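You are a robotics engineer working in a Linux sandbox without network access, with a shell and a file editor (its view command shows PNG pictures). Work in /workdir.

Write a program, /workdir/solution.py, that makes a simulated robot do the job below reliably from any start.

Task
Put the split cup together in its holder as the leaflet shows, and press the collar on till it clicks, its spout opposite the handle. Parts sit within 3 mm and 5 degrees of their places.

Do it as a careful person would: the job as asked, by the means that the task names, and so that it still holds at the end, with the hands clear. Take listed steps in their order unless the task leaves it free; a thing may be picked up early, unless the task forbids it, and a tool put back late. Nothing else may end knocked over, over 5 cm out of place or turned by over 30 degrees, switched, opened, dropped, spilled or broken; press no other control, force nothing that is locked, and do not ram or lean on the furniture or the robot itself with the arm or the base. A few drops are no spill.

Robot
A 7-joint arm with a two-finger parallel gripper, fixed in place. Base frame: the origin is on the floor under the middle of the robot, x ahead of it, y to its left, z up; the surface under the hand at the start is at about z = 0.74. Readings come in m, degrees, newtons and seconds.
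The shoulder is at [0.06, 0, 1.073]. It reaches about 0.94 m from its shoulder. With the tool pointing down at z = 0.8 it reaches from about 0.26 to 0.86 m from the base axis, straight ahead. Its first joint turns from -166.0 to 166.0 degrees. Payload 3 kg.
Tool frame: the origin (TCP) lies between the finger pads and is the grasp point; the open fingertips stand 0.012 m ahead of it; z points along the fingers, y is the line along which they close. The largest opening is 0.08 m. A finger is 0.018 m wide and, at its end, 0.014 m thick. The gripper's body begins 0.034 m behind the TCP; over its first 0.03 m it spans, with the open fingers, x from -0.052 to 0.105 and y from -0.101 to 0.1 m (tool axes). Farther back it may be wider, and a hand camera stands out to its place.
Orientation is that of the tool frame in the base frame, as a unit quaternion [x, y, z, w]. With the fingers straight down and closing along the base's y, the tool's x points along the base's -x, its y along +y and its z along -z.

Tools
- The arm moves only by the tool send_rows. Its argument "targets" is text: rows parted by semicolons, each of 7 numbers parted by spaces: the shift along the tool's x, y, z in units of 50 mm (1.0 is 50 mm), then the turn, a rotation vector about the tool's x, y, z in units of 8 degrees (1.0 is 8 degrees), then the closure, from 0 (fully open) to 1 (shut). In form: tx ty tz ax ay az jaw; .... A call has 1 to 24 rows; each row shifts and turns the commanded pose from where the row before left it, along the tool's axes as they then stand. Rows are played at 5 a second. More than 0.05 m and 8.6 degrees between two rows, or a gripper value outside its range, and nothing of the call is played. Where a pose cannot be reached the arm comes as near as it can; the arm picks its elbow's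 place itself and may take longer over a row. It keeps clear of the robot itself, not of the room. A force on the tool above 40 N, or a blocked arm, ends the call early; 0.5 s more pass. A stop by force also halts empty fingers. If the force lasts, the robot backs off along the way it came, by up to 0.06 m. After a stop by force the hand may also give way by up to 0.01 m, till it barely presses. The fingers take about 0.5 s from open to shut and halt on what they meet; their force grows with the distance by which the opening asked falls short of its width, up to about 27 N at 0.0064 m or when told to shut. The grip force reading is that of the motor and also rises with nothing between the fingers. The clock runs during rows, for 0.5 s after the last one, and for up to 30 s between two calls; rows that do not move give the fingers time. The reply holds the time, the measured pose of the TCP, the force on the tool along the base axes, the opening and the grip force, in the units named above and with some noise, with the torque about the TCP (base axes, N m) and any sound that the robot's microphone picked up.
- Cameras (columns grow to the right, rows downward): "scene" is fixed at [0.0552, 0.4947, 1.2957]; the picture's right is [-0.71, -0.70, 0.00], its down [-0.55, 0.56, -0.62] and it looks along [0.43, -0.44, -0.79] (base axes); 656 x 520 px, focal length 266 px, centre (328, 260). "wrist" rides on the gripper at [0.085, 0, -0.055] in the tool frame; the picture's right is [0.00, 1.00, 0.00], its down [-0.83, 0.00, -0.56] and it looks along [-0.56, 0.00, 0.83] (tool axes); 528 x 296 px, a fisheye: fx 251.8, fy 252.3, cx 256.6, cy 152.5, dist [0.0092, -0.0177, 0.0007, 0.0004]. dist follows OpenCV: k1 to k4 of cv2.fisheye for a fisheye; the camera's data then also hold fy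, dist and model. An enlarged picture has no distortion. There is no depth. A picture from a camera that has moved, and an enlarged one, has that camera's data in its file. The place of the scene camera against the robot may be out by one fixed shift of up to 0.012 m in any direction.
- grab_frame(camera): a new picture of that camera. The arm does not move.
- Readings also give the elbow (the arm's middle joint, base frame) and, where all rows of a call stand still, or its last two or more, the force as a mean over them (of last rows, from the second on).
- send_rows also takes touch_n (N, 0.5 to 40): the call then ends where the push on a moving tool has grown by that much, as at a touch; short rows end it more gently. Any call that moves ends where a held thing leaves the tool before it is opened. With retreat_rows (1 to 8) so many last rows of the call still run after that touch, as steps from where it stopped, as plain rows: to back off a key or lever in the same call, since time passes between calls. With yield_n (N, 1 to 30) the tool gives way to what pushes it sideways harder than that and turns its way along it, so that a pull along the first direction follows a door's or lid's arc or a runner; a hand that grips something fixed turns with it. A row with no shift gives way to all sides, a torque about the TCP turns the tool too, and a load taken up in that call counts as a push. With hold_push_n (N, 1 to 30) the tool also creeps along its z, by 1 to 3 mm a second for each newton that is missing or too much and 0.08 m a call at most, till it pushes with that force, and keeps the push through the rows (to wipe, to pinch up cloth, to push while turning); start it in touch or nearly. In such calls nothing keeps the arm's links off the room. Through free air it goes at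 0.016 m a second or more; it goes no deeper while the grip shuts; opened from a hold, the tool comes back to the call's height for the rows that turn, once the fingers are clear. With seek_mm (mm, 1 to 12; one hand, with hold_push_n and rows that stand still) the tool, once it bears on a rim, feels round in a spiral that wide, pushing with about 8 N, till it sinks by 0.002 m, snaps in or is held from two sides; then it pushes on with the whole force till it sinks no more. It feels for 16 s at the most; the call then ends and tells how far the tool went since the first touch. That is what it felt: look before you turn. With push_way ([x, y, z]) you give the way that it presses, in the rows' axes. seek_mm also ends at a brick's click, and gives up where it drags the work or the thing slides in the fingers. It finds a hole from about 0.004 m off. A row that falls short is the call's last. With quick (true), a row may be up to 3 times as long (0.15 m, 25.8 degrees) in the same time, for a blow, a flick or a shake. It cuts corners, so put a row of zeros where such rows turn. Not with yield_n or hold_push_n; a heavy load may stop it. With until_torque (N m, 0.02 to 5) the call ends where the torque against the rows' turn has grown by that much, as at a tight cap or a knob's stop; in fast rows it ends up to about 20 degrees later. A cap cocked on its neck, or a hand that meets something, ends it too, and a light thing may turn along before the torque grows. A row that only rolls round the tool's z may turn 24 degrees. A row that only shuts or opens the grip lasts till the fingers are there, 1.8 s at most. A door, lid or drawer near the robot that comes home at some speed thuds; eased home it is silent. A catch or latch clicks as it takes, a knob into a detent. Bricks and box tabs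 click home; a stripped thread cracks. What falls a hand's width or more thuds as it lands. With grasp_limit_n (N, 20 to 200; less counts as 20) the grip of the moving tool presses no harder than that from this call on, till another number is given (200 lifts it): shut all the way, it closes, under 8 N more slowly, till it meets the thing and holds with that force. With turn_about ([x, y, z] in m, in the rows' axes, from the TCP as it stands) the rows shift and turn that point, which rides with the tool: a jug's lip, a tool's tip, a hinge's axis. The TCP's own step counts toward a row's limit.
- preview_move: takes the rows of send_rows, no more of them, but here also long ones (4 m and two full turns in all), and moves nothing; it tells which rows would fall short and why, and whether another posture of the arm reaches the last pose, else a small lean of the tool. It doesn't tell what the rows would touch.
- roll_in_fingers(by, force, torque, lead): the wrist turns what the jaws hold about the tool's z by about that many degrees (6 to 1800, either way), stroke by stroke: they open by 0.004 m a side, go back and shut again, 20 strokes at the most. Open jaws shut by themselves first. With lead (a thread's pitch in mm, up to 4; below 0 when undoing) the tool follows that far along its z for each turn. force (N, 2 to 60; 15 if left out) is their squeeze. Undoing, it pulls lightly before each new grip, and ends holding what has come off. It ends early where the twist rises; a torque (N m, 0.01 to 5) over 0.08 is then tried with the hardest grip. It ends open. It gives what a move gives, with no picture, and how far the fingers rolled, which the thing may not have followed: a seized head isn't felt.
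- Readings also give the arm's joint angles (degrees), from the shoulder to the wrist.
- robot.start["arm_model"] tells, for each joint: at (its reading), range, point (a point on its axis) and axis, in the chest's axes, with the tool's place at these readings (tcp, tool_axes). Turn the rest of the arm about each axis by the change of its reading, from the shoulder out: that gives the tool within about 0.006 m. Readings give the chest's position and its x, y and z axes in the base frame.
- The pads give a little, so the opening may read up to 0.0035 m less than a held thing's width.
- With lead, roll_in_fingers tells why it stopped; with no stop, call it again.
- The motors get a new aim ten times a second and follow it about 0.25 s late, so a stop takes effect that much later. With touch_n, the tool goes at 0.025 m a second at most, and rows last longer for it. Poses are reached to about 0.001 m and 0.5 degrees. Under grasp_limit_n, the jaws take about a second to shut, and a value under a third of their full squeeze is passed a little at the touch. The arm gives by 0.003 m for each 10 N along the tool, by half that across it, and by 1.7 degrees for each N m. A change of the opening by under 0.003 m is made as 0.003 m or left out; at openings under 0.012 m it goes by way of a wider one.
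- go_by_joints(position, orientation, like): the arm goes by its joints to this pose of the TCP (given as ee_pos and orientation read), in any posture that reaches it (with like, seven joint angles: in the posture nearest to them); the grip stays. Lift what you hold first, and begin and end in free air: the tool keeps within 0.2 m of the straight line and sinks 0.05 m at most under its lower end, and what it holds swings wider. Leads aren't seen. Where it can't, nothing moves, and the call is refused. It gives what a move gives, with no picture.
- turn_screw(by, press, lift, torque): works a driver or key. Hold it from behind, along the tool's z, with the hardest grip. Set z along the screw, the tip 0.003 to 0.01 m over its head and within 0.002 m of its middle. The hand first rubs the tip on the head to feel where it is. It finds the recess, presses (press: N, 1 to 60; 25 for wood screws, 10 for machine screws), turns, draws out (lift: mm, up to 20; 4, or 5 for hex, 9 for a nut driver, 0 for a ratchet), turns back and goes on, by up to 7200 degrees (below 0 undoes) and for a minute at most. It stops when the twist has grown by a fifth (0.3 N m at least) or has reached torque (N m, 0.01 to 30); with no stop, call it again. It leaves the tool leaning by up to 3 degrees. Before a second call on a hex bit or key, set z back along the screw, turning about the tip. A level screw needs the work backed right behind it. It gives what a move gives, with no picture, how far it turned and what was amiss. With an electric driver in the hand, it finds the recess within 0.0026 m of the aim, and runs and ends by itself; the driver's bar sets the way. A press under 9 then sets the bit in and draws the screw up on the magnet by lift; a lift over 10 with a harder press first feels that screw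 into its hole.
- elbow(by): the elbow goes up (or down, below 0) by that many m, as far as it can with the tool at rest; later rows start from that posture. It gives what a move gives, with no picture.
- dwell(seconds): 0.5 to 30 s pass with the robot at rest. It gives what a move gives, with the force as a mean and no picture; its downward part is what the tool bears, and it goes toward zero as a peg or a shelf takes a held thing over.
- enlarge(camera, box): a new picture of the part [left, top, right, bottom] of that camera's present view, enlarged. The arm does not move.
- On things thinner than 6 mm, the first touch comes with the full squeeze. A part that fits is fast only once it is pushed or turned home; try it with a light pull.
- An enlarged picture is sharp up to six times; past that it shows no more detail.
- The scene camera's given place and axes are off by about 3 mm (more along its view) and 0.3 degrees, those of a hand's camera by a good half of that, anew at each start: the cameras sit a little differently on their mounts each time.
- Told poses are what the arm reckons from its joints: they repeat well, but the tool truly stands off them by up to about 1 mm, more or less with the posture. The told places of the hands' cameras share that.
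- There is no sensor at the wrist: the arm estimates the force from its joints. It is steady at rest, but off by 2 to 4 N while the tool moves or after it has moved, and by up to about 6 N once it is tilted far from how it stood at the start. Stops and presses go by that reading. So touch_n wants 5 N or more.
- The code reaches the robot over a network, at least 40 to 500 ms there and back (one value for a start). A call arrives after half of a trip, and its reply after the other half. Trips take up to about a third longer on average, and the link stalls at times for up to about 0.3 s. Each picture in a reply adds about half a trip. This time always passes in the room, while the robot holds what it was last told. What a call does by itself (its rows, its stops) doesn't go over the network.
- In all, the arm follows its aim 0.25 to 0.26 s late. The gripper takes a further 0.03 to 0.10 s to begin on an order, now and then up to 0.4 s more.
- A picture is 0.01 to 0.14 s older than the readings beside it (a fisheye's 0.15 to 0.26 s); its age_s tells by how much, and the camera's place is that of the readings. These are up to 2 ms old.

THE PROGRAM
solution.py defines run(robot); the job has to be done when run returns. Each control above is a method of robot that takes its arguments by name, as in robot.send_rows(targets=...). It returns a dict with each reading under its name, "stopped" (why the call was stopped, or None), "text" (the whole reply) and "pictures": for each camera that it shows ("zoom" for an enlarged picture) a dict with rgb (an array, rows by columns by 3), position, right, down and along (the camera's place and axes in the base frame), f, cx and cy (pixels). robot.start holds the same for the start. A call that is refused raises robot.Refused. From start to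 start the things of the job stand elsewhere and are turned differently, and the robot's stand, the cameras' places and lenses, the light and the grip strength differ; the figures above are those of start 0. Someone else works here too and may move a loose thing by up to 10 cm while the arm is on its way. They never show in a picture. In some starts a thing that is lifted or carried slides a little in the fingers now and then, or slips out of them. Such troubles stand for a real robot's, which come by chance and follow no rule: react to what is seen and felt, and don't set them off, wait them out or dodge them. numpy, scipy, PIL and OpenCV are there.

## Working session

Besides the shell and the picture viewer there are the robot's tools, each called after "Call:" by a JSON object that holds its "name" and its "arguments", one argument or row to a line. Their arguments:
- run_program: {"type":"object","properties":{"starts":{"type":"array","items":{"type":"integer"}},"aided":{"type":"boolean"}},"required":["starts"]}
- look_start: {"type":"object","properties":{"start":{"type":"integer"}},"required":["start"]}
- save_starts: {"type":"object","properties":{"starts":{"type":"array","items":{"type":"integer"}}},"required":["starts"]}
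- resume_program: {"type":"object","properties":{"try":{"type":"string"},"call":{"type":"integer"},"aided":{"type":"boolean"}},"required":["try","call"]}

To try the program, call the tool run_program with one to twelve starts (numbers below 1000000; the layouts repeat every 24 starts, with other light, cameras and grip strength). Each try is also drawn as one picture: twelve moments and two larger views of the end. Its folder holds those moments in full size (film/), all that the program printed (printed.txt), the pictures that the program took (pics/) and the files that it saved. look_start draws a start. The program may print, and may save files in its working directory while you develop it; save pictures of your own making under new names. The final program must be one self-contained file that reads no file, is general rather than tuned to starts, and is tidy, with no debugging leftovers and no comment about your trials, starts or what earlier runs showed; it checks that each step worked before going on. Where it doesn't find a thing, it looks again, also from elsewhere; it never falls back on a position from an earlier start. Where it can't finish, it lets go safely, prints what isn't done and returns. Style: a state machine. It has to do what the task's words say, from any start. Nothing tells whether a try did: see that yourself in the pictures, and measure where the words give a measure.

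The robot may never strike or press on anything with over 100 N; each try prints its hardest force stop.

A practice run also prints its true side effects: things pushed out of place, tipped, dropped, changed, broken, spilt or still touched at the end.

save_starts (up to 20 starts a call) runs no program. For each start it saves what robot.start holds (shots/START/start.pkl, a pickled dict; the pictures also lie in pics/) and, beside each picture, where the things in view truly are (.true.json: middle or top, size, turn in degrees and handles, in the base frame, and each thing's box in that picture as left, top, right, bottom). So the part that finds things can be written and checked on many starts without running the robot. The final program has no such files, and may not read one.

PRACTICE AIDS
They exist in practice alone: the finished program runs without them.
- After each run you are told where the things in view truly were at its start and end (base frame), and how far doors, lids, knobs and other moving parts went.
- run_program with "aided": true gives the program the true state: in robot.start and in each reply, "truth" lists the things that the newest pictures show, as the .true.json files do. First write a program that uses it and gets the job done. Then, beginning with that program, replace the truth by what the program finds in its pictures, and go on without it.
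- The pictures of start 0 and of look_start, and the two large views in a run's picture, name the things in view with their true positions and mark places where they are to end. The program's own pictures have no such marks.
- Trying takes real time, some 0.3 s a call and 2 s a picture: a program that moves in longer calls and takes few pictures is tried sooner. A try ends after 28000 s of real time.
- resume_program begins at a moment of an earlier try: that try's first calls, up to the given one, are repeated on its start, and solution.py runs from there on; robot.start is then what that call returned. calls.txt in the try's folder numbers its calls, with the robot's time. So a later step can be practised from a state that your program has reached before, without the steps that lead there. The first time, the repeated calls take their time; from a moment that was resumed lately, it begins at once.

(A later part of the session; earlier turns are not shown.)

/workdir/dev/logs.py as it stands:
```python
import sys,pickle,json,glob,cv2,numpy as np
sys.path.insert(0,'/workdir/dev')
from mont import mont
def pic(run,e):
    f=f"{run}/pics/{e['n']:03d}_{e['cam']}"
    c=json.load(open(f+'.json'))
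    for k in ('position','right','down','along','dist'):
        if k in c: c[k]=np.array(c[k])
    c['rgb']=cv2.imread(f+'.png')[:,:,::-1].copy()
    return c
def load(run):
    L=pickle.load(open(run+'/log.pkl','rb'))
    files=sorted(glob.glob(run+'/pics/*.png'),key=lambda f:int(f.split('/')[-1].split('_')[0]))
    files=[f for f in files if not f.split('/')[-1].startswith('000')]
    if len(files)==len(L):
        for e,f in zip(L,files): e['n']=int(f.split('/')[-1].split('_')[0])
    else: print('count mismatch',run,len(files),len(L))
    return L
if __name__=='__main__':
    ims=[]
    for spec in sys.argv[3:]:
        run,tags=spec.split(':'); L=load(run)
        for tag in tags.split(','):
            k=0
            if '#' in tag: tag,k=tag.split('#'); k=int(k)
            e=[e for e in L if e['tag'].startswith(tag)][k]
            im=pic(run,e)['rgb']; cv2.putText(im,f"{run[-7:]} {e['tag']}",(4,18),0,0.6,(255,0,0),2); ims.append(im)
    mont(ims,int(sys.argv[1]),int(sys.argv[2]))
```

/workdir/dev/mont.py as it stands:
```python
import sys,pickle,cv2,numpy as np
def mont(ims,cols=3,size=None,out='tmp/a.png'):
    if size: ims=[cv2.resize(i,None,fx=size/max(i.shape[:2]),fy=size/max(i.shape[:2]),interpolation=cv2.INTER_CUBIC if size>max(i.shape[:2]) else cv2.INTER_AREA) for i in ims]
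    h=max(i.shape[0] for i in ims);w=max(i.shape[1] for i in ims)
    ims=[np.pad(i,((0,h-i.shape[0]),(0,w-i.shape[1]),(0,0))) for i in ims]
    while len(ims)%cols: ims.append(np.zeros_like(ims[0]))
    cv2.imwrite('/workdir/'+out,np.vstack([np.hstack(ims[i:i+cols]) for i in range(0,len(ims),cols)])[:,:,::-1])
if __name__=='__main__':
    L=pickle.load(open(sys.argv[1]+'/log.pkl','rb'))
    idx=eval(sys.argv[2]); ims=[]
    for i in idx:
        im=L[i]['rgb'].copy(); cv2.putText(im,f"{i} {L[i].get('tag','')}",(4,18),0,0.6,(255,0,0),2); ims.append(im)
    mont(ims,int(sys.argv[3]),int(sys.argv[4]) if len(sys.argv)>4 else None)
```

Call:
{"name": "run_program", "arguments": {
  "starts": [0,2,3,6,7,9,11,12]
}}

```text
start 0: the program ran to its end; ended at 406 s after 222 calls; force stops 0; side effects: none; picture: runs/039_start0/film.png
truly, at the start (base frame, m): short divider middle [0.355, 0.499, 0.775], turned -53.0 degrees; medium divider middle [0.279, 0.44, 0.775], turned -53.0 degrees; long divider middle [0.381, 0.518, 0.775], turned -53.0 degrees; medium divider middle [0.33, 0.479, 0.775], turned -53.0 degrees; short divider middle [0.304, 0.46, 0.775], turned -53.0 degrees; slide-in handle middle [0.503, 0.245, 0.756], turned -30.0 degrees; spout collar middle [0.593, 0.287, 0.752], turned -47.0 degrees; split cup body middle [0.457, 0.373, 0.777], turned -45.0 degrees; slotted block middle [0.33, 0.479, 0.751], turned -53.0 degrees; split cup leaflet middle [0.648, 0.547, 0.873], turned -39.0 degrees; drip tray middle [0.182, 0.67, 0.747], turned -45.0 degrees; pouring strainer middle [0.058, 0.546, 0.757], turned -45.0 degrees
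truly, at the end (base frame, m): short divider middle [0.347, 0.493, 0.775], turned -54.0 degrees; medium divider middle [0.466, 0.389, 0.779], turned -45.0 degrees; long divider middle [0.386, 0.469, 0.783], turned -52.0 degrees; medium divider middle [0.443, 0.364, 0.779], turned -45.0 degrees; short divider middle [0.479, 0.4, 0.779], turned -45.0 degrees; slide-in handle middle [0.503, 0.245, 0.756], turned -30.0 degrees; spout collar middle [0.593, 0.287, 0.752], turned -47.0 degrees; split cup body middle [0.458, 0.373, 0.777], turned -45.0 degrees; split cup leaflet middle [0.648, 0.547, 0.873], turned -39.0 degrees; slotted block middle [0.323, 0.474, 0.751], turned -54.0 degrees
Not done: short divider, long divider, handle, collar END t406 calls 222

start 2: the program ran to its end; ended at 448 s after 199 calls; force stops 0; side effects: none; picture: runs/039_start2/film.png
truly, at the start (base frame, m): short divider middle [0.521, 0.583, 0.775], turned -17.0 degrees; medium divider middle [0.492, 0.491, 0.775], turned -17.0 degrees; long divider middle [0.53, 0.613, 0.775], turned -17.0 degrees; medium divider middle [0.511, 0.552, 0.775], turned -17.0 degrees; short divider middle [0.502, 0.522, 0.775], turned -17.0 degrees; slide-in handle middle [0.617, 0.28, 0.756], turned 173.0 degrees; spout collar middle [0.788, 0.325, 0.752], turned -160.0 degrees; split cup body middle [0.669, 0.444, 0.777], turned -45.0 degrees; slotted block middle [0.511, 0.552, 0.751], turned -17.0 degrees
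truly, at the end (base frame, m): short divider middle [0.691, 0.471, 0.779], turned 134.0 degrees; medium divider middle [0.529, 0.398, 0.741], turned 61.0 degrees; long divider middle [0.667, 0.447, 0.779], turned 135.0 degrees; medium divider middle [0.679, 0.458, 0.779], turned 135.0 degrees; short divider middle [0.643, 0.422, 0.779], turned 135.0 degrees; slide-in handle middle [0.617, 0.28, 0.756], turned 173.0 degrees; spout collar middle [0.788, 0.325, 0.752], turned -160.0 degrees; split cup body middle [0.67, 0.444, 0.777], turned -45.0 degrees; slotted block middle [0.51, 0.548, 0.751], turned -18.0 degrees; pouring strainer middle [0.27, 0.617, 0.757], turned -45.0 degrees; split cup leaflet middle [0.852, 0.645, 0.873], turned -62.0 degrees; drip tray middle [0.394, 0.74, 0.747], turned -45.0 degrees
Not done: medium divider, handle, collar END t448 calls 199

start 3: the program ran to its end; ended at 224 s after 106 calls; force stops 0; side effects: none; picture: runs/039_start3/film.png
truly, at the start (base frame, m): short divider middle [0.44, 0.585, 0.775], turned -22.0 degrees; medium divider middle [0.403, 0.497, 0.775], turned -22.0 degrees; long divider middle [0.452, 0.615, 0.775], turned -22.0 degrees; medium divider middle [0.428, 0.556, 0.775], turned -22.0 degrees; short divider middle [0.415, 0.526, 0.775], turned -22.0 degrees; slide-in handle middle [0.516, 0.192, 0.756], turned -122.0 degrees; spout collar middle [0.707, 0.307, 0.752], turned -117.0 degrees
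truly, at the end (base frame, m): short divider middle [0.438, 0.581, 0.775], turned -21.0 degrees; medium divider middle [0.404, 0.492, 0.775], turned -21.0 degrees; long divider middle [0.463, 0.589, 0.791], turned -7.0 degrees; medium divider middle [0.427, 0.552, 0.775], turned -21.0 degrees; short divider middle [0.415, 0.522, 0.775], turned -21.0 degrees; slide-in handle middle [0.516, 0.192, 0.756], turned -122.0 degrees; spout collar middle [0.707, 0.307, 0.752], turned -117.0 degrees; slotted block middle [0.427, 0.552, 0.751], turned -21.0 degrees; split cup body middle [0.563, 0.409, 0.777], turned -45.0 degrees; split cup leaflet middle [0.713, 0.599, 0.873], turned -41.0 degrees; drip tray middle [0.288, 0.705, 0.747], turned -45.0 degrees; pouring strainer middle [0.164, 0.581, 0.757], turned -45.0 degrees; canvas leaflet middle [0.407, 0.959, 0.873], turned -45.0 degrees
Not done: long divider, medium divider, medium divider, short divider, short divider, handle, collar END t224 calls 106

start 6: the program ran to its end; ended at 621 s after 297 calls; force stops 0; side effects: none; picture: runs/039_start6/film.png
truly, at the start (base frame, m): short divider middle [0.499, 0.544, 0.775], turned -38.0 degrees; medium divider middle [0.44, 0.469, 0.775], turned -38.0 degrees; long divider middle [0.519, 0.569, 0.775], turned -38.0 degrees; medium divider middle [0.479, 0.519, 0.775], turned -38.0 degrees; short divider middle [0.459, 0.494, 0.775], turned -38.0 degrees; slide-in handle middle [0.738, 0.199, 0.756], turned -117.0 degrees; spout collar middle [0.801, 0.318, 0.752], turned -158.0 degrees
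truly, at the end (base frame, m): short divider middle [0.643, 0.423, 0.779], turned 135.0 degrees; medium divider middle [0.679, 0.459, 0.779], turned 135.0 degrees; long divider middle [0.644, 0.261, 0.741], turned 52.0 degrees; medium divider middle [0.654, 0.436, 0.779], turned 135.0 degrees; short divider middle [0.69, 0.472, 0.779], turned 136.0 degrees; slide-in handle middle [0.738, 0.199, 0.756], turned -117.0 degrees; spout collar middle [0.801, 0.318, 0.752], turned -158.0 degrees; split cup body middle [0.67, 0.444, 0.777], turned -45.0 degrees; slotted block middle [0.48, 0.52, 0.751], turned -38.0 degrees; split cup leaflet middle [0.867, 0.635, 0.873], turned -45.0 degrees
Not done: long divider, handle, collar END t621 calls 297

start 7: the program ran to its end; ended at 656 s after 319 calls; force stops 0; side effects: none; picture: runs/039_start7/film.png
truly, at the start (base frame, m): short divider middle [0.466, 0.462, 0.775], turned -80.0 degrees; medium divider middle [0.372, 0.445, 0.775], turned -80.0 degrees; long divider middle [0.498, 0.468, 0.775], turned -80.0 degrees; medium divider middle [0.435, 0.457, 0.775], turned -80.0 degrees; short divider middle [0.403, 0.451, 0.775], turned -80.0 degrees; slide-in handle middle [0.419, 0.151, 0.756], turned -106.0 degrees; spout collar middle [0.586, 0.122, 0.752], turned 61.0 degrees; split cup body middle [0.528, 0.302, 0.777], turned -45.0 degrees
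truly, at the end (base frame, m): short divider middle [0.502, 0.281, 0.779], turned -44.0 degrees; medium divider middle [0.537, 0.317, 0.779], turned -44.0 degrees; long divider middle [0.526, 0.305, 0.779], turned -44.0 degrees; medium divider middle [0.514, 0.293, 0.779], turned -44.0 degrees; short divider middle [0.549, 0.329, 0.779], turned -44.0 degrees; slide-in handle middle [0.58, 0.252, 0.782], turned -44.0 degrees; spout collar middle [0.522, 0.308, 0.812], turned -43.0 degrees; split cup body middle [0.528, 0.303, 0.777], turned -44.0 degrees; slotted block middle [0.432, 0.458, 0.751], turned -80.0 degrees; split cup leaflet middle [0.713, 0.512, 0.873], turned -54.0 degrees
Done: the dividers and the handle are in their seats, and the collar has clicked. END t656 calls 319

start 9: the program ran to its end; ended at 496 s after 272 calls; force stops 0; side effects: none; picture: runs/039_start9/film.png
truly, at the start (base frame, m): short divider middle [0.549, 0.558, 0.775], turned -80.0 degrees; medium divider middle [0.454, 0.542, 0.775], turned -80.0 degrees; long divider middle [0.58, 0.564, 0.775], turned -80.0 degrees; medium divider middle [0.517, 0.553, 0.775], turned -80.0 degrees; short divider middle [0.486, 0.547, 0.775], turned -80.0 degrees; slide-in handle middle [0.495, 0.366, 0.756], turned 91.0 degrees; spout collar middle [0.663, 0.202, 0.752], turned -26.0 degrees; pouring strainer middle [0.235, 0.581, 0.757], turned -45.0 degrees; slotted block middle [0.517, 0.553, 0.751], turned -80.0 degrees; drip tray middle [0.359, 0.705, 0.747], turned -45.0 degrees
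truly, at the end (base frame, m): short divider middle [0.608, 0.387, 0.779], turned -45.0 degrees; medium divider middle [0.643, 0.423, 0.779], turned -45.0 degrees; long divider middle [0.631, 0.411, 0.779], turned -45.0 degrees; medium divider middle [0.619, 0.4, 0.779], turned -45.0 degrees; short divider middle [0.656, 0.436, 0.779], turned -45.0 degrees; slide-in handle middle [0.686, 0.357, 0.782], turned -45.0 degrees; spout collar middle [0.628, 0.414, 0.812], turned -45.0 degrees; split cup body middle [0.634, 0.408, 0.777], turned -45.0 degrees; split cup leaflet middle [0.83, 0.575, 0.873], turned -35.0 degrees; slotted block middle [0.44, 0.529, 0.751], turned -100.0 degrees
Done: the dividers and the handle are in their seats, and the collar has clicked. END t496 calls 272

start 11: the program ran to its end; ended at 446 s after 247 calls; force stops 0; side effects: none; picture: runs/039_start11/film.png
truly, at the start (base frame, m): short divider middle [0.345, 0.526, 0.775], turned -10.0 degrees; medium divider middle [0.329, 0.431, 0.775], turned -10.0 degrees; long divider middle [0.351, 0.557, 0.775], turned -10.0 degrees; medium divider middle [0.34, 0.494, 0.775], turned -10.0 degrees; short divider middle [0.335, 0.463, 0.775], turned -10.0 degrees; slide-in handle middle [0.571, 0.271, 0.756], turned -83.0 degrees; spout collar middle [0.688, 0.353, 0.752], turned 135.0 degrees; split cup body middle [0.528, 0.444, 0.777], turned -45.0 degrees; slotted block middle [0.34, 0.494, 0.751], turned -10.0 degrees
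truly, at the end (base frame, m): short divider middle [0.501, 0.423, 0.779], turned 136.0 degrees; medium divider middle [0.537, 0.459, 0.779], turned 136.0 degrees; long divider middle [0.525, 0.447, 0.779], turned 136.0 degrees; medium divider middle [0.512, 0.435, 0.779], turned 136.0 degrees; short divider middle [0.548, 0.472, 0.779], turned 136.0 degrees; slide-in handle middle [0.58, 0.394, 0.782], turned -44.0 degrees; spout collar middle [0.522, 0.45, 0.812], turned -44.0 degrees; split cup body middle [0.528, 0.444, 0.777], turned -44.0 degrees; slotted block middle [0.34, 0.497, 0.751], turned -9.0 degrees; split cup leaflet middle [0.75, 0.63, 0.873], turned -55.0 degrees
Done: the dividers and the handle are in their seats, and the collar has clicked. END t446 calls 247

start 12: the program ran to its end; ended at 510 s after 270 calls; force stops 0; side effects: none; picture: runs/039_start12/film.png
truly, at the start (base frame, m): short divider middle [0.118, 0.65, 0.775], turned 2.0 degrees; medium divider middle [0.121, 0.554, 0.775], turned 2.0 degrees; long divider middle [0.117, 0.682, 0.775], turned 2.0 degrees; medium divider middle [0.119, 0.618, 0.775], turned 2.0 degrees; short divider middle [0.12, 0.586, 0.775], turned 2.0 degrees; slide-in handle middle [0.286, 0.488, 0.756], turned 20.0 degrees; spout collar middle [0.442, 0.605, 0.752], turned -4.0 degrees; slotted block middle [0.119, 0.618, 0.751], turned 2.0 degrees; split cup body middle [0.259, 0.637, 0.777], turned 0.0 degrees; pouring strainer middle [-0.145, 0.477, 0.757], turned 0.0 degrees
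truly, at the end (base frame, m): short divider middle [0.256, 0.604, 0.779], turned -179.0 degrees; medium divider middle [0.256, 0.654, 0.779], turned 180.0 degrees; long divider middle [0.256, 0.637, 0.779], turned 180.0 degrees; medium divider middle [0.255, 0.621, 0.779], turned 0.0 degrees; short divider middle [0.256, 0.672, 0.779], turned 180.0 degrees; slide-in handle middle [0.332, 0.637, 0.782], turned 0.0 degrees; spout collar middle [0.251, 0.638, 0.812], turned 0.0 degrees; split cup body middle [0.259, 0.638, 0.777], turned 0.0 degrees; slotted block middle [0.105, 0.617, 0.751], turned 4.0 degrees; split cup leaflet middle [0.225, 0.908, 0.873], turned 13.0 degrees
Done: the dividers and the handle are in their seats, and the collar has clicked. END t510 calls 270
```

```bash
cd /workdir && python3 dev/sum.py 039 12 | cut -c1-900
```

```text
0 FAIL Not done: short divider, long divider, handle, collar t406  lon:sG.faglAR.faaZ sho:faglAI.fagbfagbfafafafaffafafafaaffafafafaX | lon/align#26 OFF DROP long divider 1 7 | lon/align#26 sup 0.01 | med/lift#52 slid -14.7 | med/align#55 slid -18.4 | sho/grasp#120 touch [0.0, -1.5, -20.8] [-0.8, 0.2, 1.1] | sho/grasp#130 touch [-0.7, -0.7, -15.6] [-0.8, 2.6, 1.8]
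2 FAIL Not done: medium divider, handle, collar t448  med:faglAR.faglAI.faZfaZDfaZgbfaaaaaaaaaaaaaaX | med/align#49 OFF DROP medium divider 5 23 | med/align#49 sup 0.00 | sho/lift#118 slid -10.5 | med/drag#138 OFF [0.9, -0.9, 3.9, -0.1, -0.0, 0.0] [13.8, 28.7, 26.7, 117.7, -20.5, | med/grasp#148 touch [-0.3, -0.2, -3.1] [-0.2, 0.9, 2.4]
3 FAIL Not done: long divider, medium divider, medium divider, short divider, short div t224  lon:sG.faglAR.faaaglABfaagbfaagbfaaaaaaaaX | lon/align#26 OFF DROP long divider 2 24 | lon/align#26 sup 0.00 | lon/pinch#41 sup 0.37 | lon/lift#43 sup 0.40 | lon/align#46 sup 0.36 | lon/grasp#61 touch [0.1, 0.7, -28.5] [-0.7, 0.9, 3.5] | lon/grasp#74 touch [0.4, -0.7, -28.4] [-0.8, 1.0, 2.6]
6 FAIL Not done: long divider, handle, collar t621  lon:sG.faglAR.faZfaZDfaZgbfaZDfaZgbfaZDfaZgbfaZDfaZgbfaZDfaZgbfaZDfaZgbfaZDfaZgbfaZDfaZgbX | lon/align#26 OFF DROP long divider 10 24 | lon/align#26 sup 0.00 | lon/drag#141 OFF [-0.6, -0.8, 3.2, -0.0, 0.0, -0.0] [20.5, 29.8, 24.1, 114.8, -18.9 | lon/grasp#151 touch [0.6, 0.1, -24.4] [-0.5, 0.7, 2.2] | lon/drag#161 OFF [-0.2, -2.0, 3.6, 0.2, 0.1, -0.0] [12.2, 29.0, 25.0, 116.5, -19.4, | lon/grasp#171 touch [0.8, -0.8, -2.6] [0.5, 0.8, 2.4] | lon/drag#181 OFF [0.8, -1.0, 3.2, 0.1, 0.1, 0.0] [5.2, 30.8, 23.3, 112.8, -18.5, 39 | lon/drag#201 OFF [0.4, -0.7, 3.5, -0.0, 0.1, 0.0] [2.8, 35.3, 24.0, 105.4, -19.8, 4 | lon/drag#221 OFF [1.2, -0.4, 3.7, 0.0, 0.3, 0.0] [10.5, 29.6, 17.3, 113.3, -13.5, 3 | lon/drag#241 OFF [0.1, -0.4, 3.8, 0.1, 0.1, 0.1] [11.7, 33.0, 13.8, 106.7, -11.1, 4 | lon/drag#261 OFF [1.4, 0.4, 3.4, -0.0, -0.0, 0.0] [16.5, 28
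7 OK t656  sho:faglAI.faglAR.faaZDfaZDfaZgbfaZDfaZgbfaZDfaZgbfaZDfaZgSClAI. | sho/align#122 OFF DROP short divider 2 8 | sho/align#122 sup 0.00 | sho/drag#133 OFF [-4.0, 3.9, 4.2, -0.5, 0.0, -0.0] [-65.9, -15.9, 124.0, 146.4, 2.6 | sho/drag#143 OFF [0.2, -1.3, 3.6, 0.1, 0.1, -0.5] [-56.1, -27.5, 112.3, 142.4, 47.0 | sho/drag#166 OFF [0.7, -1.4, 3.6, -0.0, -0.0, 0.0] [26.3, 8.2, 18.2, 147.4, -6.1, 2 | sho/drag#189 OFF [1.4, -0.6, 3.3, 0.0, 0.0, -0.0] [24.1, 4.0, 18.7, 153.2, -3.1, 22 | sho/grasp#199 touch [0.5, -0.7, -2.8] [1.0, -0.8, 0.3] | sho/lift#237 slid -12.2
9 OK t496  med:faglAR.faZfaZfaaZDfaZDfaZgSClAI.faglAI. sho:faglAI.fafafaglAI. | med/align#49 OFF DROP medium divider 4 9 | med/align#49 sup 0.04 | sho/pinch#103 sup 0.53 | med/drag#126 OFF [0.9, 0.1, 3.9, 0.5, 0.2, -0.0] [31.6, 29.6, 15.9, 112.8, -12.7, 3 | med/drag#136 OFF [0.9, -2.0, 3.7, 0.1, -0.0, -0.0] [39.2, 24.5, 8.0, 120.5, -5.9, 3
11 OK t446  med:faglAI.faglAR.faZfaZDfaZgSClAIAI. | med/align#72 OFF DROP medium divider 4 22 | med/align#72 sup 0.13 | med/grasp#141 touch [0.3, 0.2, -2.4] [0.4, 0.3, 2.9] | med/insert#164 jam [0.3, 1.7, 7.2] | med/insert#164 jam [0.8, 2.2, 5.8] | med/insert#172 OFF [-0.3, 0.2, 3.3, 0.2, 0.5, -0.0] [-9.1, 53.0, 61.4, 106.2, -56.9, 
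12 OK t510  med:faglAI.faglAR.faZfaZDfaZgSCbfaZgSClAI. han:faglAI.H. | med/align#74 OFF DROP medium divider 10 24 | med/align#74 sup 0.01 | med/drag#137 OFF [-1.8, 1.5, 4.0, -0.1, -0.1, -0.0] [1.6, 32.6, 65.6, 138.6, -70.6, | med/pinch#161 sup 0.13 | med/pinch#185 sup 0.51 | med/insert#193 OFF [-0.4, 0.3, 3.2, 0.3, 0.5, -0.3] [-47.1, -83.5, 95.6, 99.4, 84.3, 
```

```bash
cd /workdir && sed -n '/size_up/,$p' runs/039_start2/out.txt | grep -v mouth | sed -n '/find medium divider #12/,$p' | head -70
```

```text
(no output)
```

```bash
cd /workdir && sed -n '/^drag/,$p' runs/039_start6/out.txt | cut -c1-100 | head -60
```

```text
drag long divider #141 t225
   touch [-0.3, 1.0, -3.7] [-0.4, 0.1, 1.5]
   OFF [-0.6, -0.8, 3.2, -0.0, 0.0, -0.0] [20.5, 29.8, 24.1, 114.8, -18.9, 38.9, 96.5]
find long divider #146 t251
   sight t89 [508.0, 412.0, 739.0] -129.0 0.94
approach long divider #149 t255
   sight t90 [507.0, 412.0, 740.0] -128.0 0.99
   grip [0.0, 10.0, 29.0] 180.0 lean 0.8
size_up long divider #151 t258
grasp long divider #151 t258
   touch [0.6, 0.1, -24.4] [-0.5, 0.7, 2.2]
back_off long divider #153 t269
find long divider #156 t273
   sight t89 [508.0, 412.0, 738.0] -128.0 0.94
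approach long divider #159 t275
   sight t90 [508.0, 412.0, 740.0] -128.0 0.98
   grip [0.0, 10.0, 29.0] 180.0 lean 0.6
size_up long divider #161 t278
drag long divider #161 t278
   touch [0.1, -0.2, -3.5] [0.5, -0.3, 3.5]
   OFF [-0.2, -2.0, 3.6, 0.2, 0.1, -0.0] [12.2, 29.0, 25.0, 116.5, -19.4, 38.3, 49.8]
find long divider #166 t301
   sight t88 [539.0, 361.0, 740.0] -128.0 0.96
approach long divider #169 t304
   sight t90 [538.0, 361.0, 740.0] -128.0 0.95
   grip [0.0, 10.0, 29.0] 180.0 lean 0.7
size_up long divider #171 t307
grasp long divider #171 t307
   touch [0.8, -0.8, -2.6] [0.5, 0.8, 2.4]
back_off long divider #173 t320
find long divider #176 t323
   sight t88 [539.0, 361.0, 740.0] -128.0 0.96
approach long divider #179 t326
   sight t90 [539.0, 361.0, 740.0] -128.0 0.94
   grip [0.0, 10.0, 29.0] 180.0 lean 0.3
size_up long divider #181 t329
drag long divider #181 t329
   touch [-0.2, 0.1, -3.7] [1.3, 0.1, 2.4]
   OFF [0.8, -1.0, 3.2, 0.1, 0.1, 0.0] [5.2, 30.8, 23.3, 112.8, -18.5, 39.9, 19.7]
find long divider #186 t351
   sight t92 [604.0, 286.0, 740.0] 52.0 0.96
approach long divider #189 t354
   sight t90 [604.0, 286.0, 740.0] -128.0 0.95
   grip [0.0, 10.0, 29.0] 180.0 lean 0.7
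size_up long divider #191 t357
grasp long divider #191 t357
back_off long divider #193 t370
find long divider #196 t373
   sight t92 [605.0, 286.0, 739.0] 52.0 0.96
approach long divider #199 t376
   sight t90 [604.0, 285.0, 739.0] -128.0 0.96
   grip [0.0, 10.0, 29.0] 180.0 lean 0.8
size_up long divider #201 t379
drag long divider #201 t379
   touch [0.1, 0.2, -3.7] [1.0, 0.3, 1.6]
   OFF [0.4, -0.7, 3.5, -0.0, 0.1, 0.0] [2.8, 35.3, 24.0, 105.4, -19.8, 43.6, -2.6]
find long divider #206 t400
   sight t93 [641.0, 274.0, 743.0] 51.0 0.96
approach long divider #209 t404
   sight t90 [642.0, 273.0, 740.0] -128.0 0.97
```

```bash
cd /workdir && sed -n '/^drag/,$p' runs/039_start2/out.txt | cut -c1-100 | head -40; python3 dev/logs.py 3 600 "runs/039_start0:approach long#1,approach long#2,approach short#1,approach short#4" "runs/039_start3:approach long#1,approach long#3,pinch long#1,approach long#5,approach long#10"
```

```text
drag medium divider #138 t212
   touch [-0.1, 0.1, -15.4] [0.7, -0.5, 3.2]
   OFF [0.9, -0.9, 3.9, -0.1, -0.0, 0.0] [13.8, 28.7, 26.7, 117.7, -20.5, 37.8, 53.9]
find medium divider #143 t236
   sight t91 [529.0, 399.0, 737.0] 60.0 0.98
approach medium divider #146 t239
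   sight t90 [529.0, 399.0, 740.0] 60.0 0.99
   grip [0.0, 10.0, 29.0] -0.0 lean 0.2
size_up medium divider #148 t242
grasp medium divider #148 t242
   touch [-0.3, -0.2, -3.1] [-0.2, 0.9, 2.4]
back_off medium divider #150 t255
find medium divider #153 t259
   sight t89 [529.0, 398.0, 738.0] -119.0 0.98
approach medium divider #156 t262
   sight t90 [528.0, 397.0, 740.0] 61.0 0.98
   grip [0.0, 10.0, 29.0] -0.0 lean 0.9
approach medium divider #159 t271
   sight t90 [529.0, 399.0, 740.0] 61.0 0.98
   grip [0.0, 10.0, 29.0] 180.0 lean 0.2
approach medium divider #162 t284
   sight t90 [528.0, 397.0, 739.0] 60.0 0.97
   grip [0.0, 10.0, 29.0] -0.0 lean 0.9
approach medium divider #165 t298
   sight t90 [529.0, 399.0, 740.0] 61.0 0.96
   grip [0.0, 10.0, 29.0] 180.0 lean 0.3
approach medium divider #168 t311
   sight t90 [528.0, 397.0, 739.0] 61.0 0.97
   grip [0.0, 10.0, 29.0] -0.0 lean 0.8
approach medium divider #171 t324
   sight t90 [529.0, 399.0, 740.0] 61.0 0.98
   grip [0.0, 10.0, 29.0] 180.0 lean 0.6
approach medium divider #174 t338
   sight t90 [528.0, 397.0, 739.0] 60.0 0.98
   grip [0.0, 10.0, 29.0] -0.0 lean 0.8
approach medium divider #177 t350
   sight t90 [529.0, 399.0, 740.0] 61.0 0.98
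   grip [0.0, 10.0, 29.0] 180.0 lean 0.3
approach medium divider #180 t363
   sight t90 [528.0, 396.0, 740.0] 60.0 0.98
```

View /workdir/tmp/a.png

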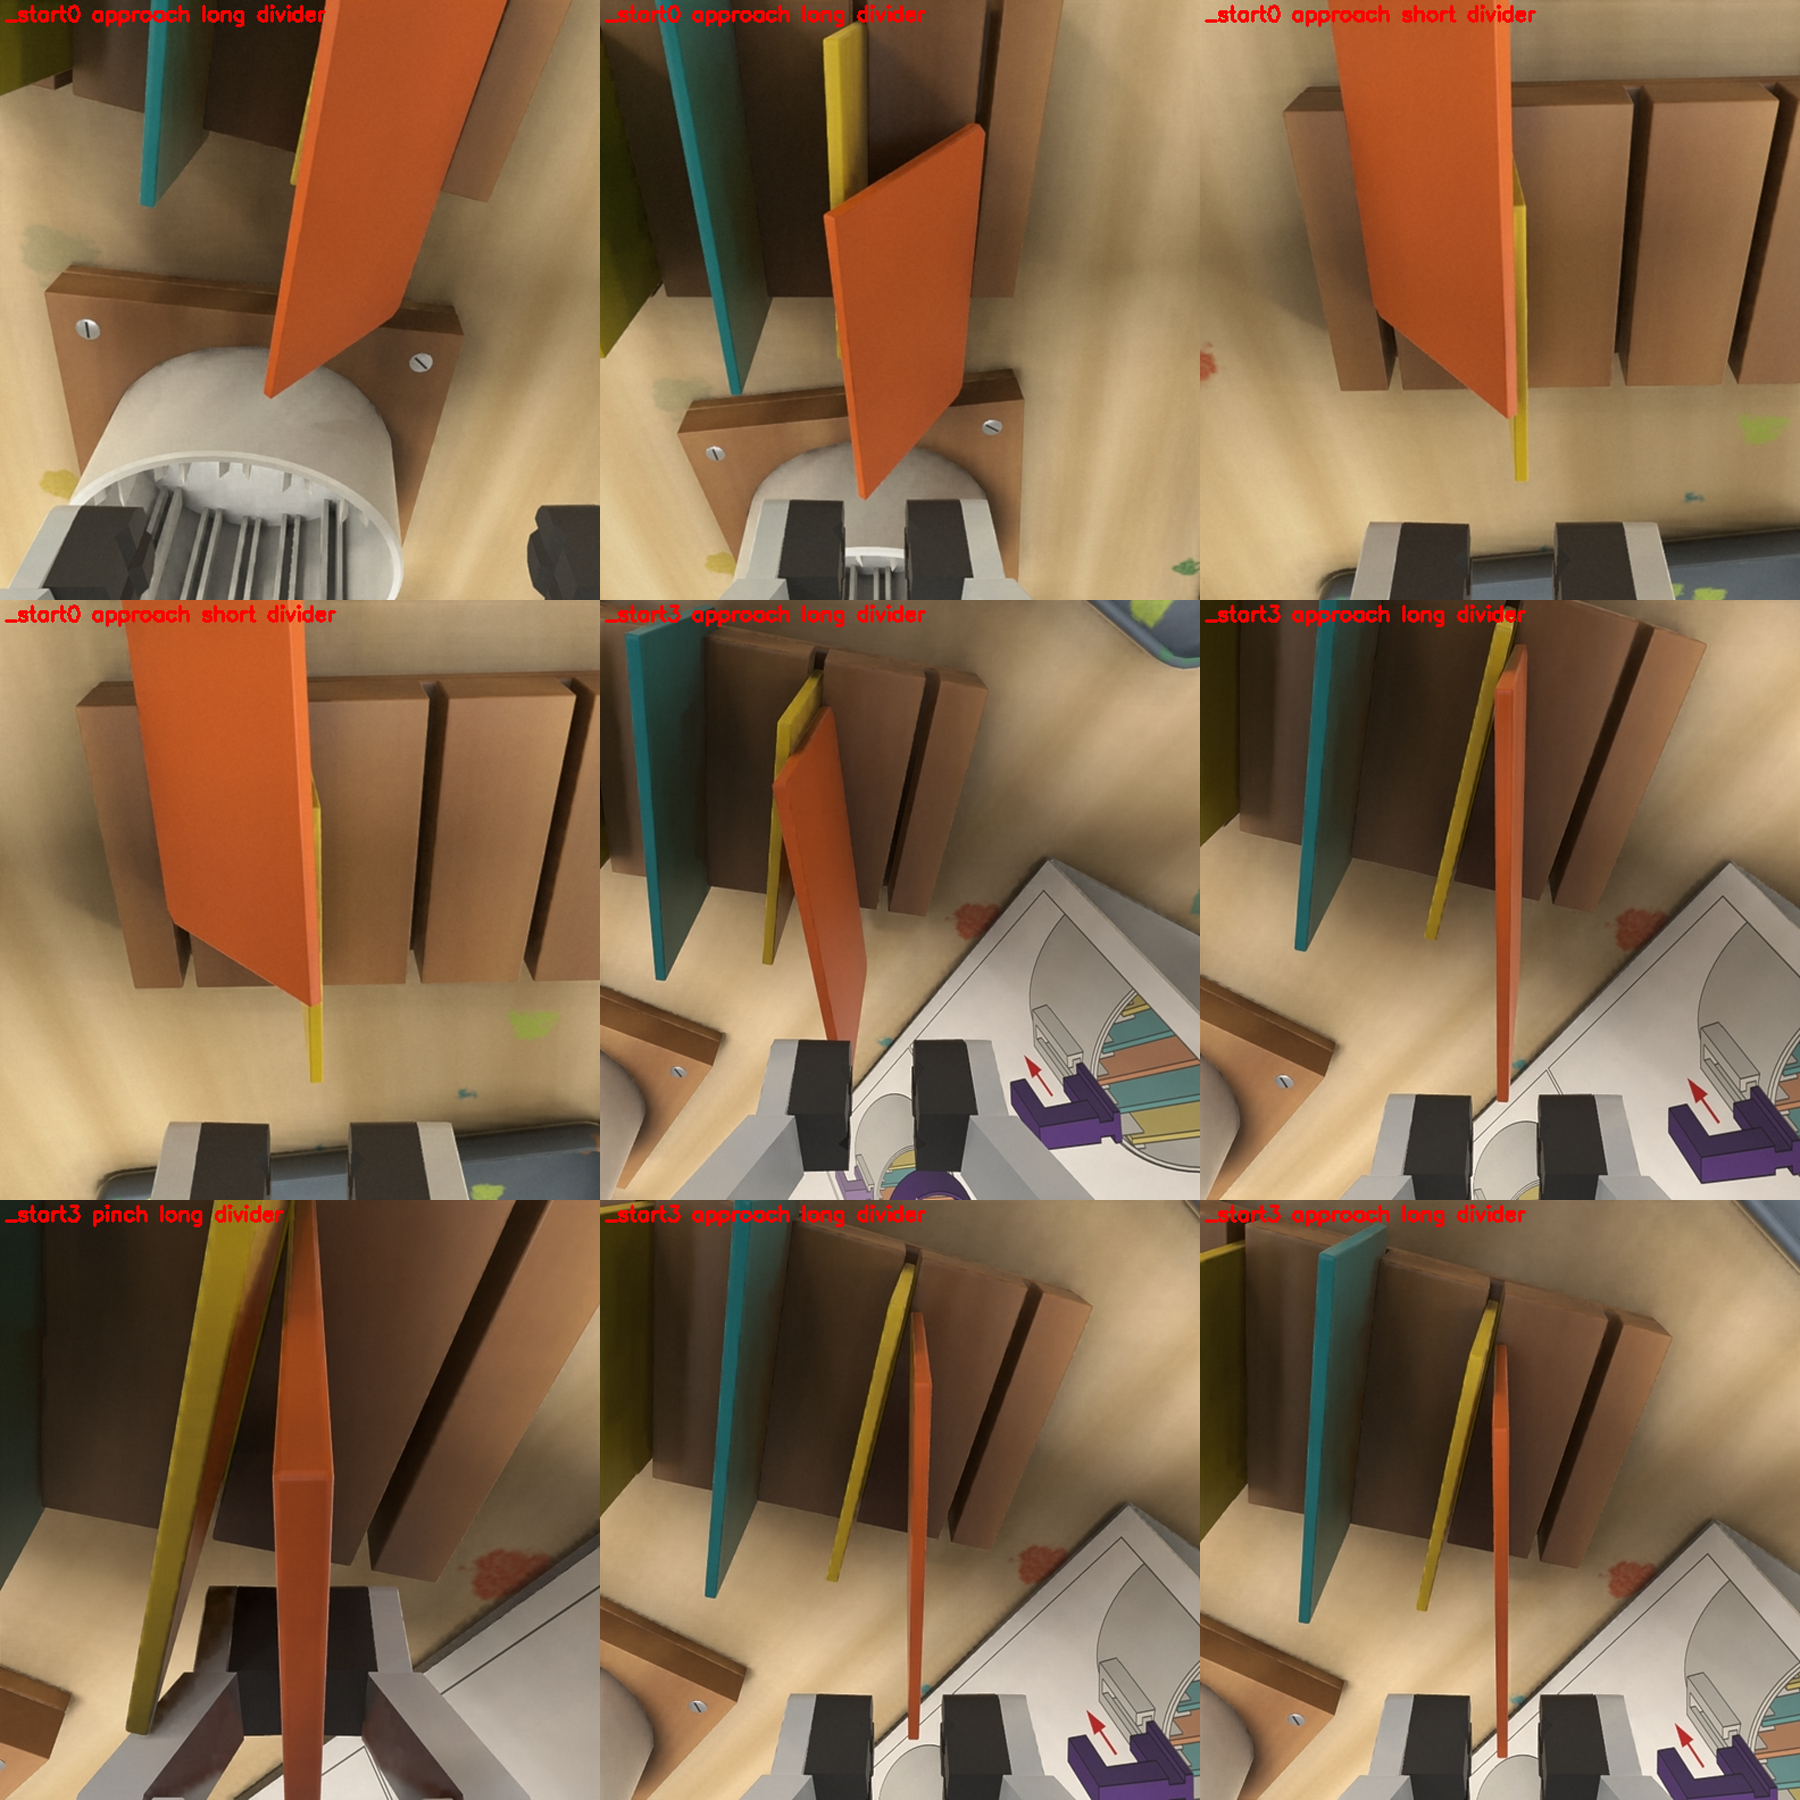

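```bash
cd /workdir && for s in 7 9 11 12; do echo == $s; awk '/^set_down/{f=1} f{print} /^inspect/{f=0}' runs/039_start$s/out.txt | cut -c1-90 | grep -v '^find\|^approach\|^size\|   grip'; done; python3 dev/logs.py 3 500 "runs/039_start7:pinch short#2" "runs/039_start9:pinch med#2" "runs/039_start11:pinch med#2,lift med#2" "runs/039_start12:pinch med#2,pinch med#3"
```

```text
== 7
set_down short divider #224 t500
scoop short divider #231 t511
pinch short divider #235 t522
   hold [-1.3, -0.0, 0.1, -0.0, 0.3, 0.0] w 0.0023 sup 0.7 ov 22.1
lift short divider #237 t523
   hold [-1.2, -0.0, -12.2, -0.0, 0.3, 0.0] w 0.0023 sup 0.74 ov 9.8
align short divider #240 t526
   hold [-1.2, -0.0, -13.3, -0.0, 0.3, 0.0] w 0.0023 sup 0.88 ov 8.7
insert short divider #245 t534
   mouth [0.1, 0.2, 2.6]  [-0.2, -0.1, 0.1]
   mouth [0.0, 0.5, -46.6]  [-0.2, -0.0, 0.4]
inspect short divider #251 t547
== 9
set_down medium divider #149 t299
scoop medium divider #156 t311
pinch medium divider #160 t322
   hold [1.4, -0.0, 0.4, -0.0, -0.0, -0.0] w 0.0022 sup 0.74 ov 22.4
lift medium divider #162 t324
   hold [1.4, 0.0, 0.2, 0.0, -0.0, 0.0] w 0.0022 sup 0.78 ov 22.2
align medium divider #165 t327
   hold [1.4, -0.0, 0.1, -0.0, -0.0, 0.0] w 0.0022 sup 0.94 ov 22.1
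insert medium divider #168 t330
   mouth [-0.2, -0.2, 2.9]  [-0.1, 0.2, 0.2]
   mouth [1.0, -0.1, -32.8]  [-0.0, 0.1, -0.2]
inspect medium divider #174 t342
== 11
set_down medium divider #144 t277
scoop medium divider #151 t288
pinch medium divider #155 t299
   hold [3.3, -0.0, 0.3, -0.0, 0.2, -0.0] w 0.0025 sup 0.71 ov 22.3
lift medium divider #157 t300
   hold [3.3, -0.0, 0.4, -0.0, 0.2, -0.0] w 0.0022 sup 0.63 ov 22.4
align medium divider #160 t303
   hold [3.3, 0.0, 0.8, 0.0, 0.2, 0.0] w 0.0022 sup 0.79 ov 22.8
insert medium divider #164 t310
   mouth [0.3, 1.7, 7.2] touch [0.3, 0.2, 0.1]
   mouth [0.8, 2.2, 5.8] touch [0.1, 0.4, -0.2]
align medium divider #168 t318
   hold [3.2, 0.0, 0.7, 0.0, 0.2, 0.0] w 0.0022 sup 0.76 ov 22.7
insert medium divider #172 t320
   mouth [1.5, 0.7, 5.7]  [0.3, 0.2, -0.2]
   OFF [-0.3, 0.2, 3.3, 0.2, 0.5, -0.0] [-9.1, 53.0, 61.4, 106.2, -56.9, 57.9, -58.2]
   mouth [0.2, -0.2, 2.7]  [0.2, -0.5, 0.0]
   mouth [1.9, -0.1, -32.5]  [-0.1, -0.1, 0.1]
inspect medium divider #180 t334
== 12
set_down medium divider #150 t297
scoop medium divider #157 t309
pinch medium divider #161 t320
   hold [-0.0, -0.0, -0.0, -0.0, 0.2, 0.0] w 0.003 sup 0.13 ov 22.0
back_off medium divider #163 t321
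   sight t89 [270.0, 619.0, 808.0] 48.0 0.86
   sight t90 [270.0, 620.0, 810.0] 47.0 0.96
grasp medium divider #170 t332
pinch medium divider #172 t340
   hold [-0.1, -0.4, 0.0, -0.0, 0.0, -0.0] w 0.0563 sup 0.96 ov 29.0
set_down medium divider #173 t342
scoop medium divider #180 t352
pinch medium divider #185 t370
   hold [2.0, 0.0, 0.2, 0.0, 0.3, 0.0] w 0.0026 sup 0.51 ov 22.3
lift medium divider #187 t372
   hold [2.0, 0.0, -0.0, 0.0, 0.3, 0.0] w 0.0022 sup 0.69 ov 22.0
align medium divider #190 t375
   hold [2.0, 0.0, 0.2, 0.0, 0.3, 0.0] w 0.0022 sup 0.82 ov 22.3
insert medium divider #193 t379
   mouth [0.8, 0.8, 5.8]  [0.0, 0.2, -0.2]
   OFF [-0.4, 0.3, 3.2, 0.3, 0.5, -0.3] [-47.1, -83.5, 95.6, 99.4, 84.3, 82.5, -146.4]
   mouth [0.0, -0.3, 2.7]  [-0.0, 0.1, 0.1]
   mouth [0.6, -0.3, -33.3]  [-0.0, -0.0, -0.0]
inspect medium divider #201 t394
```

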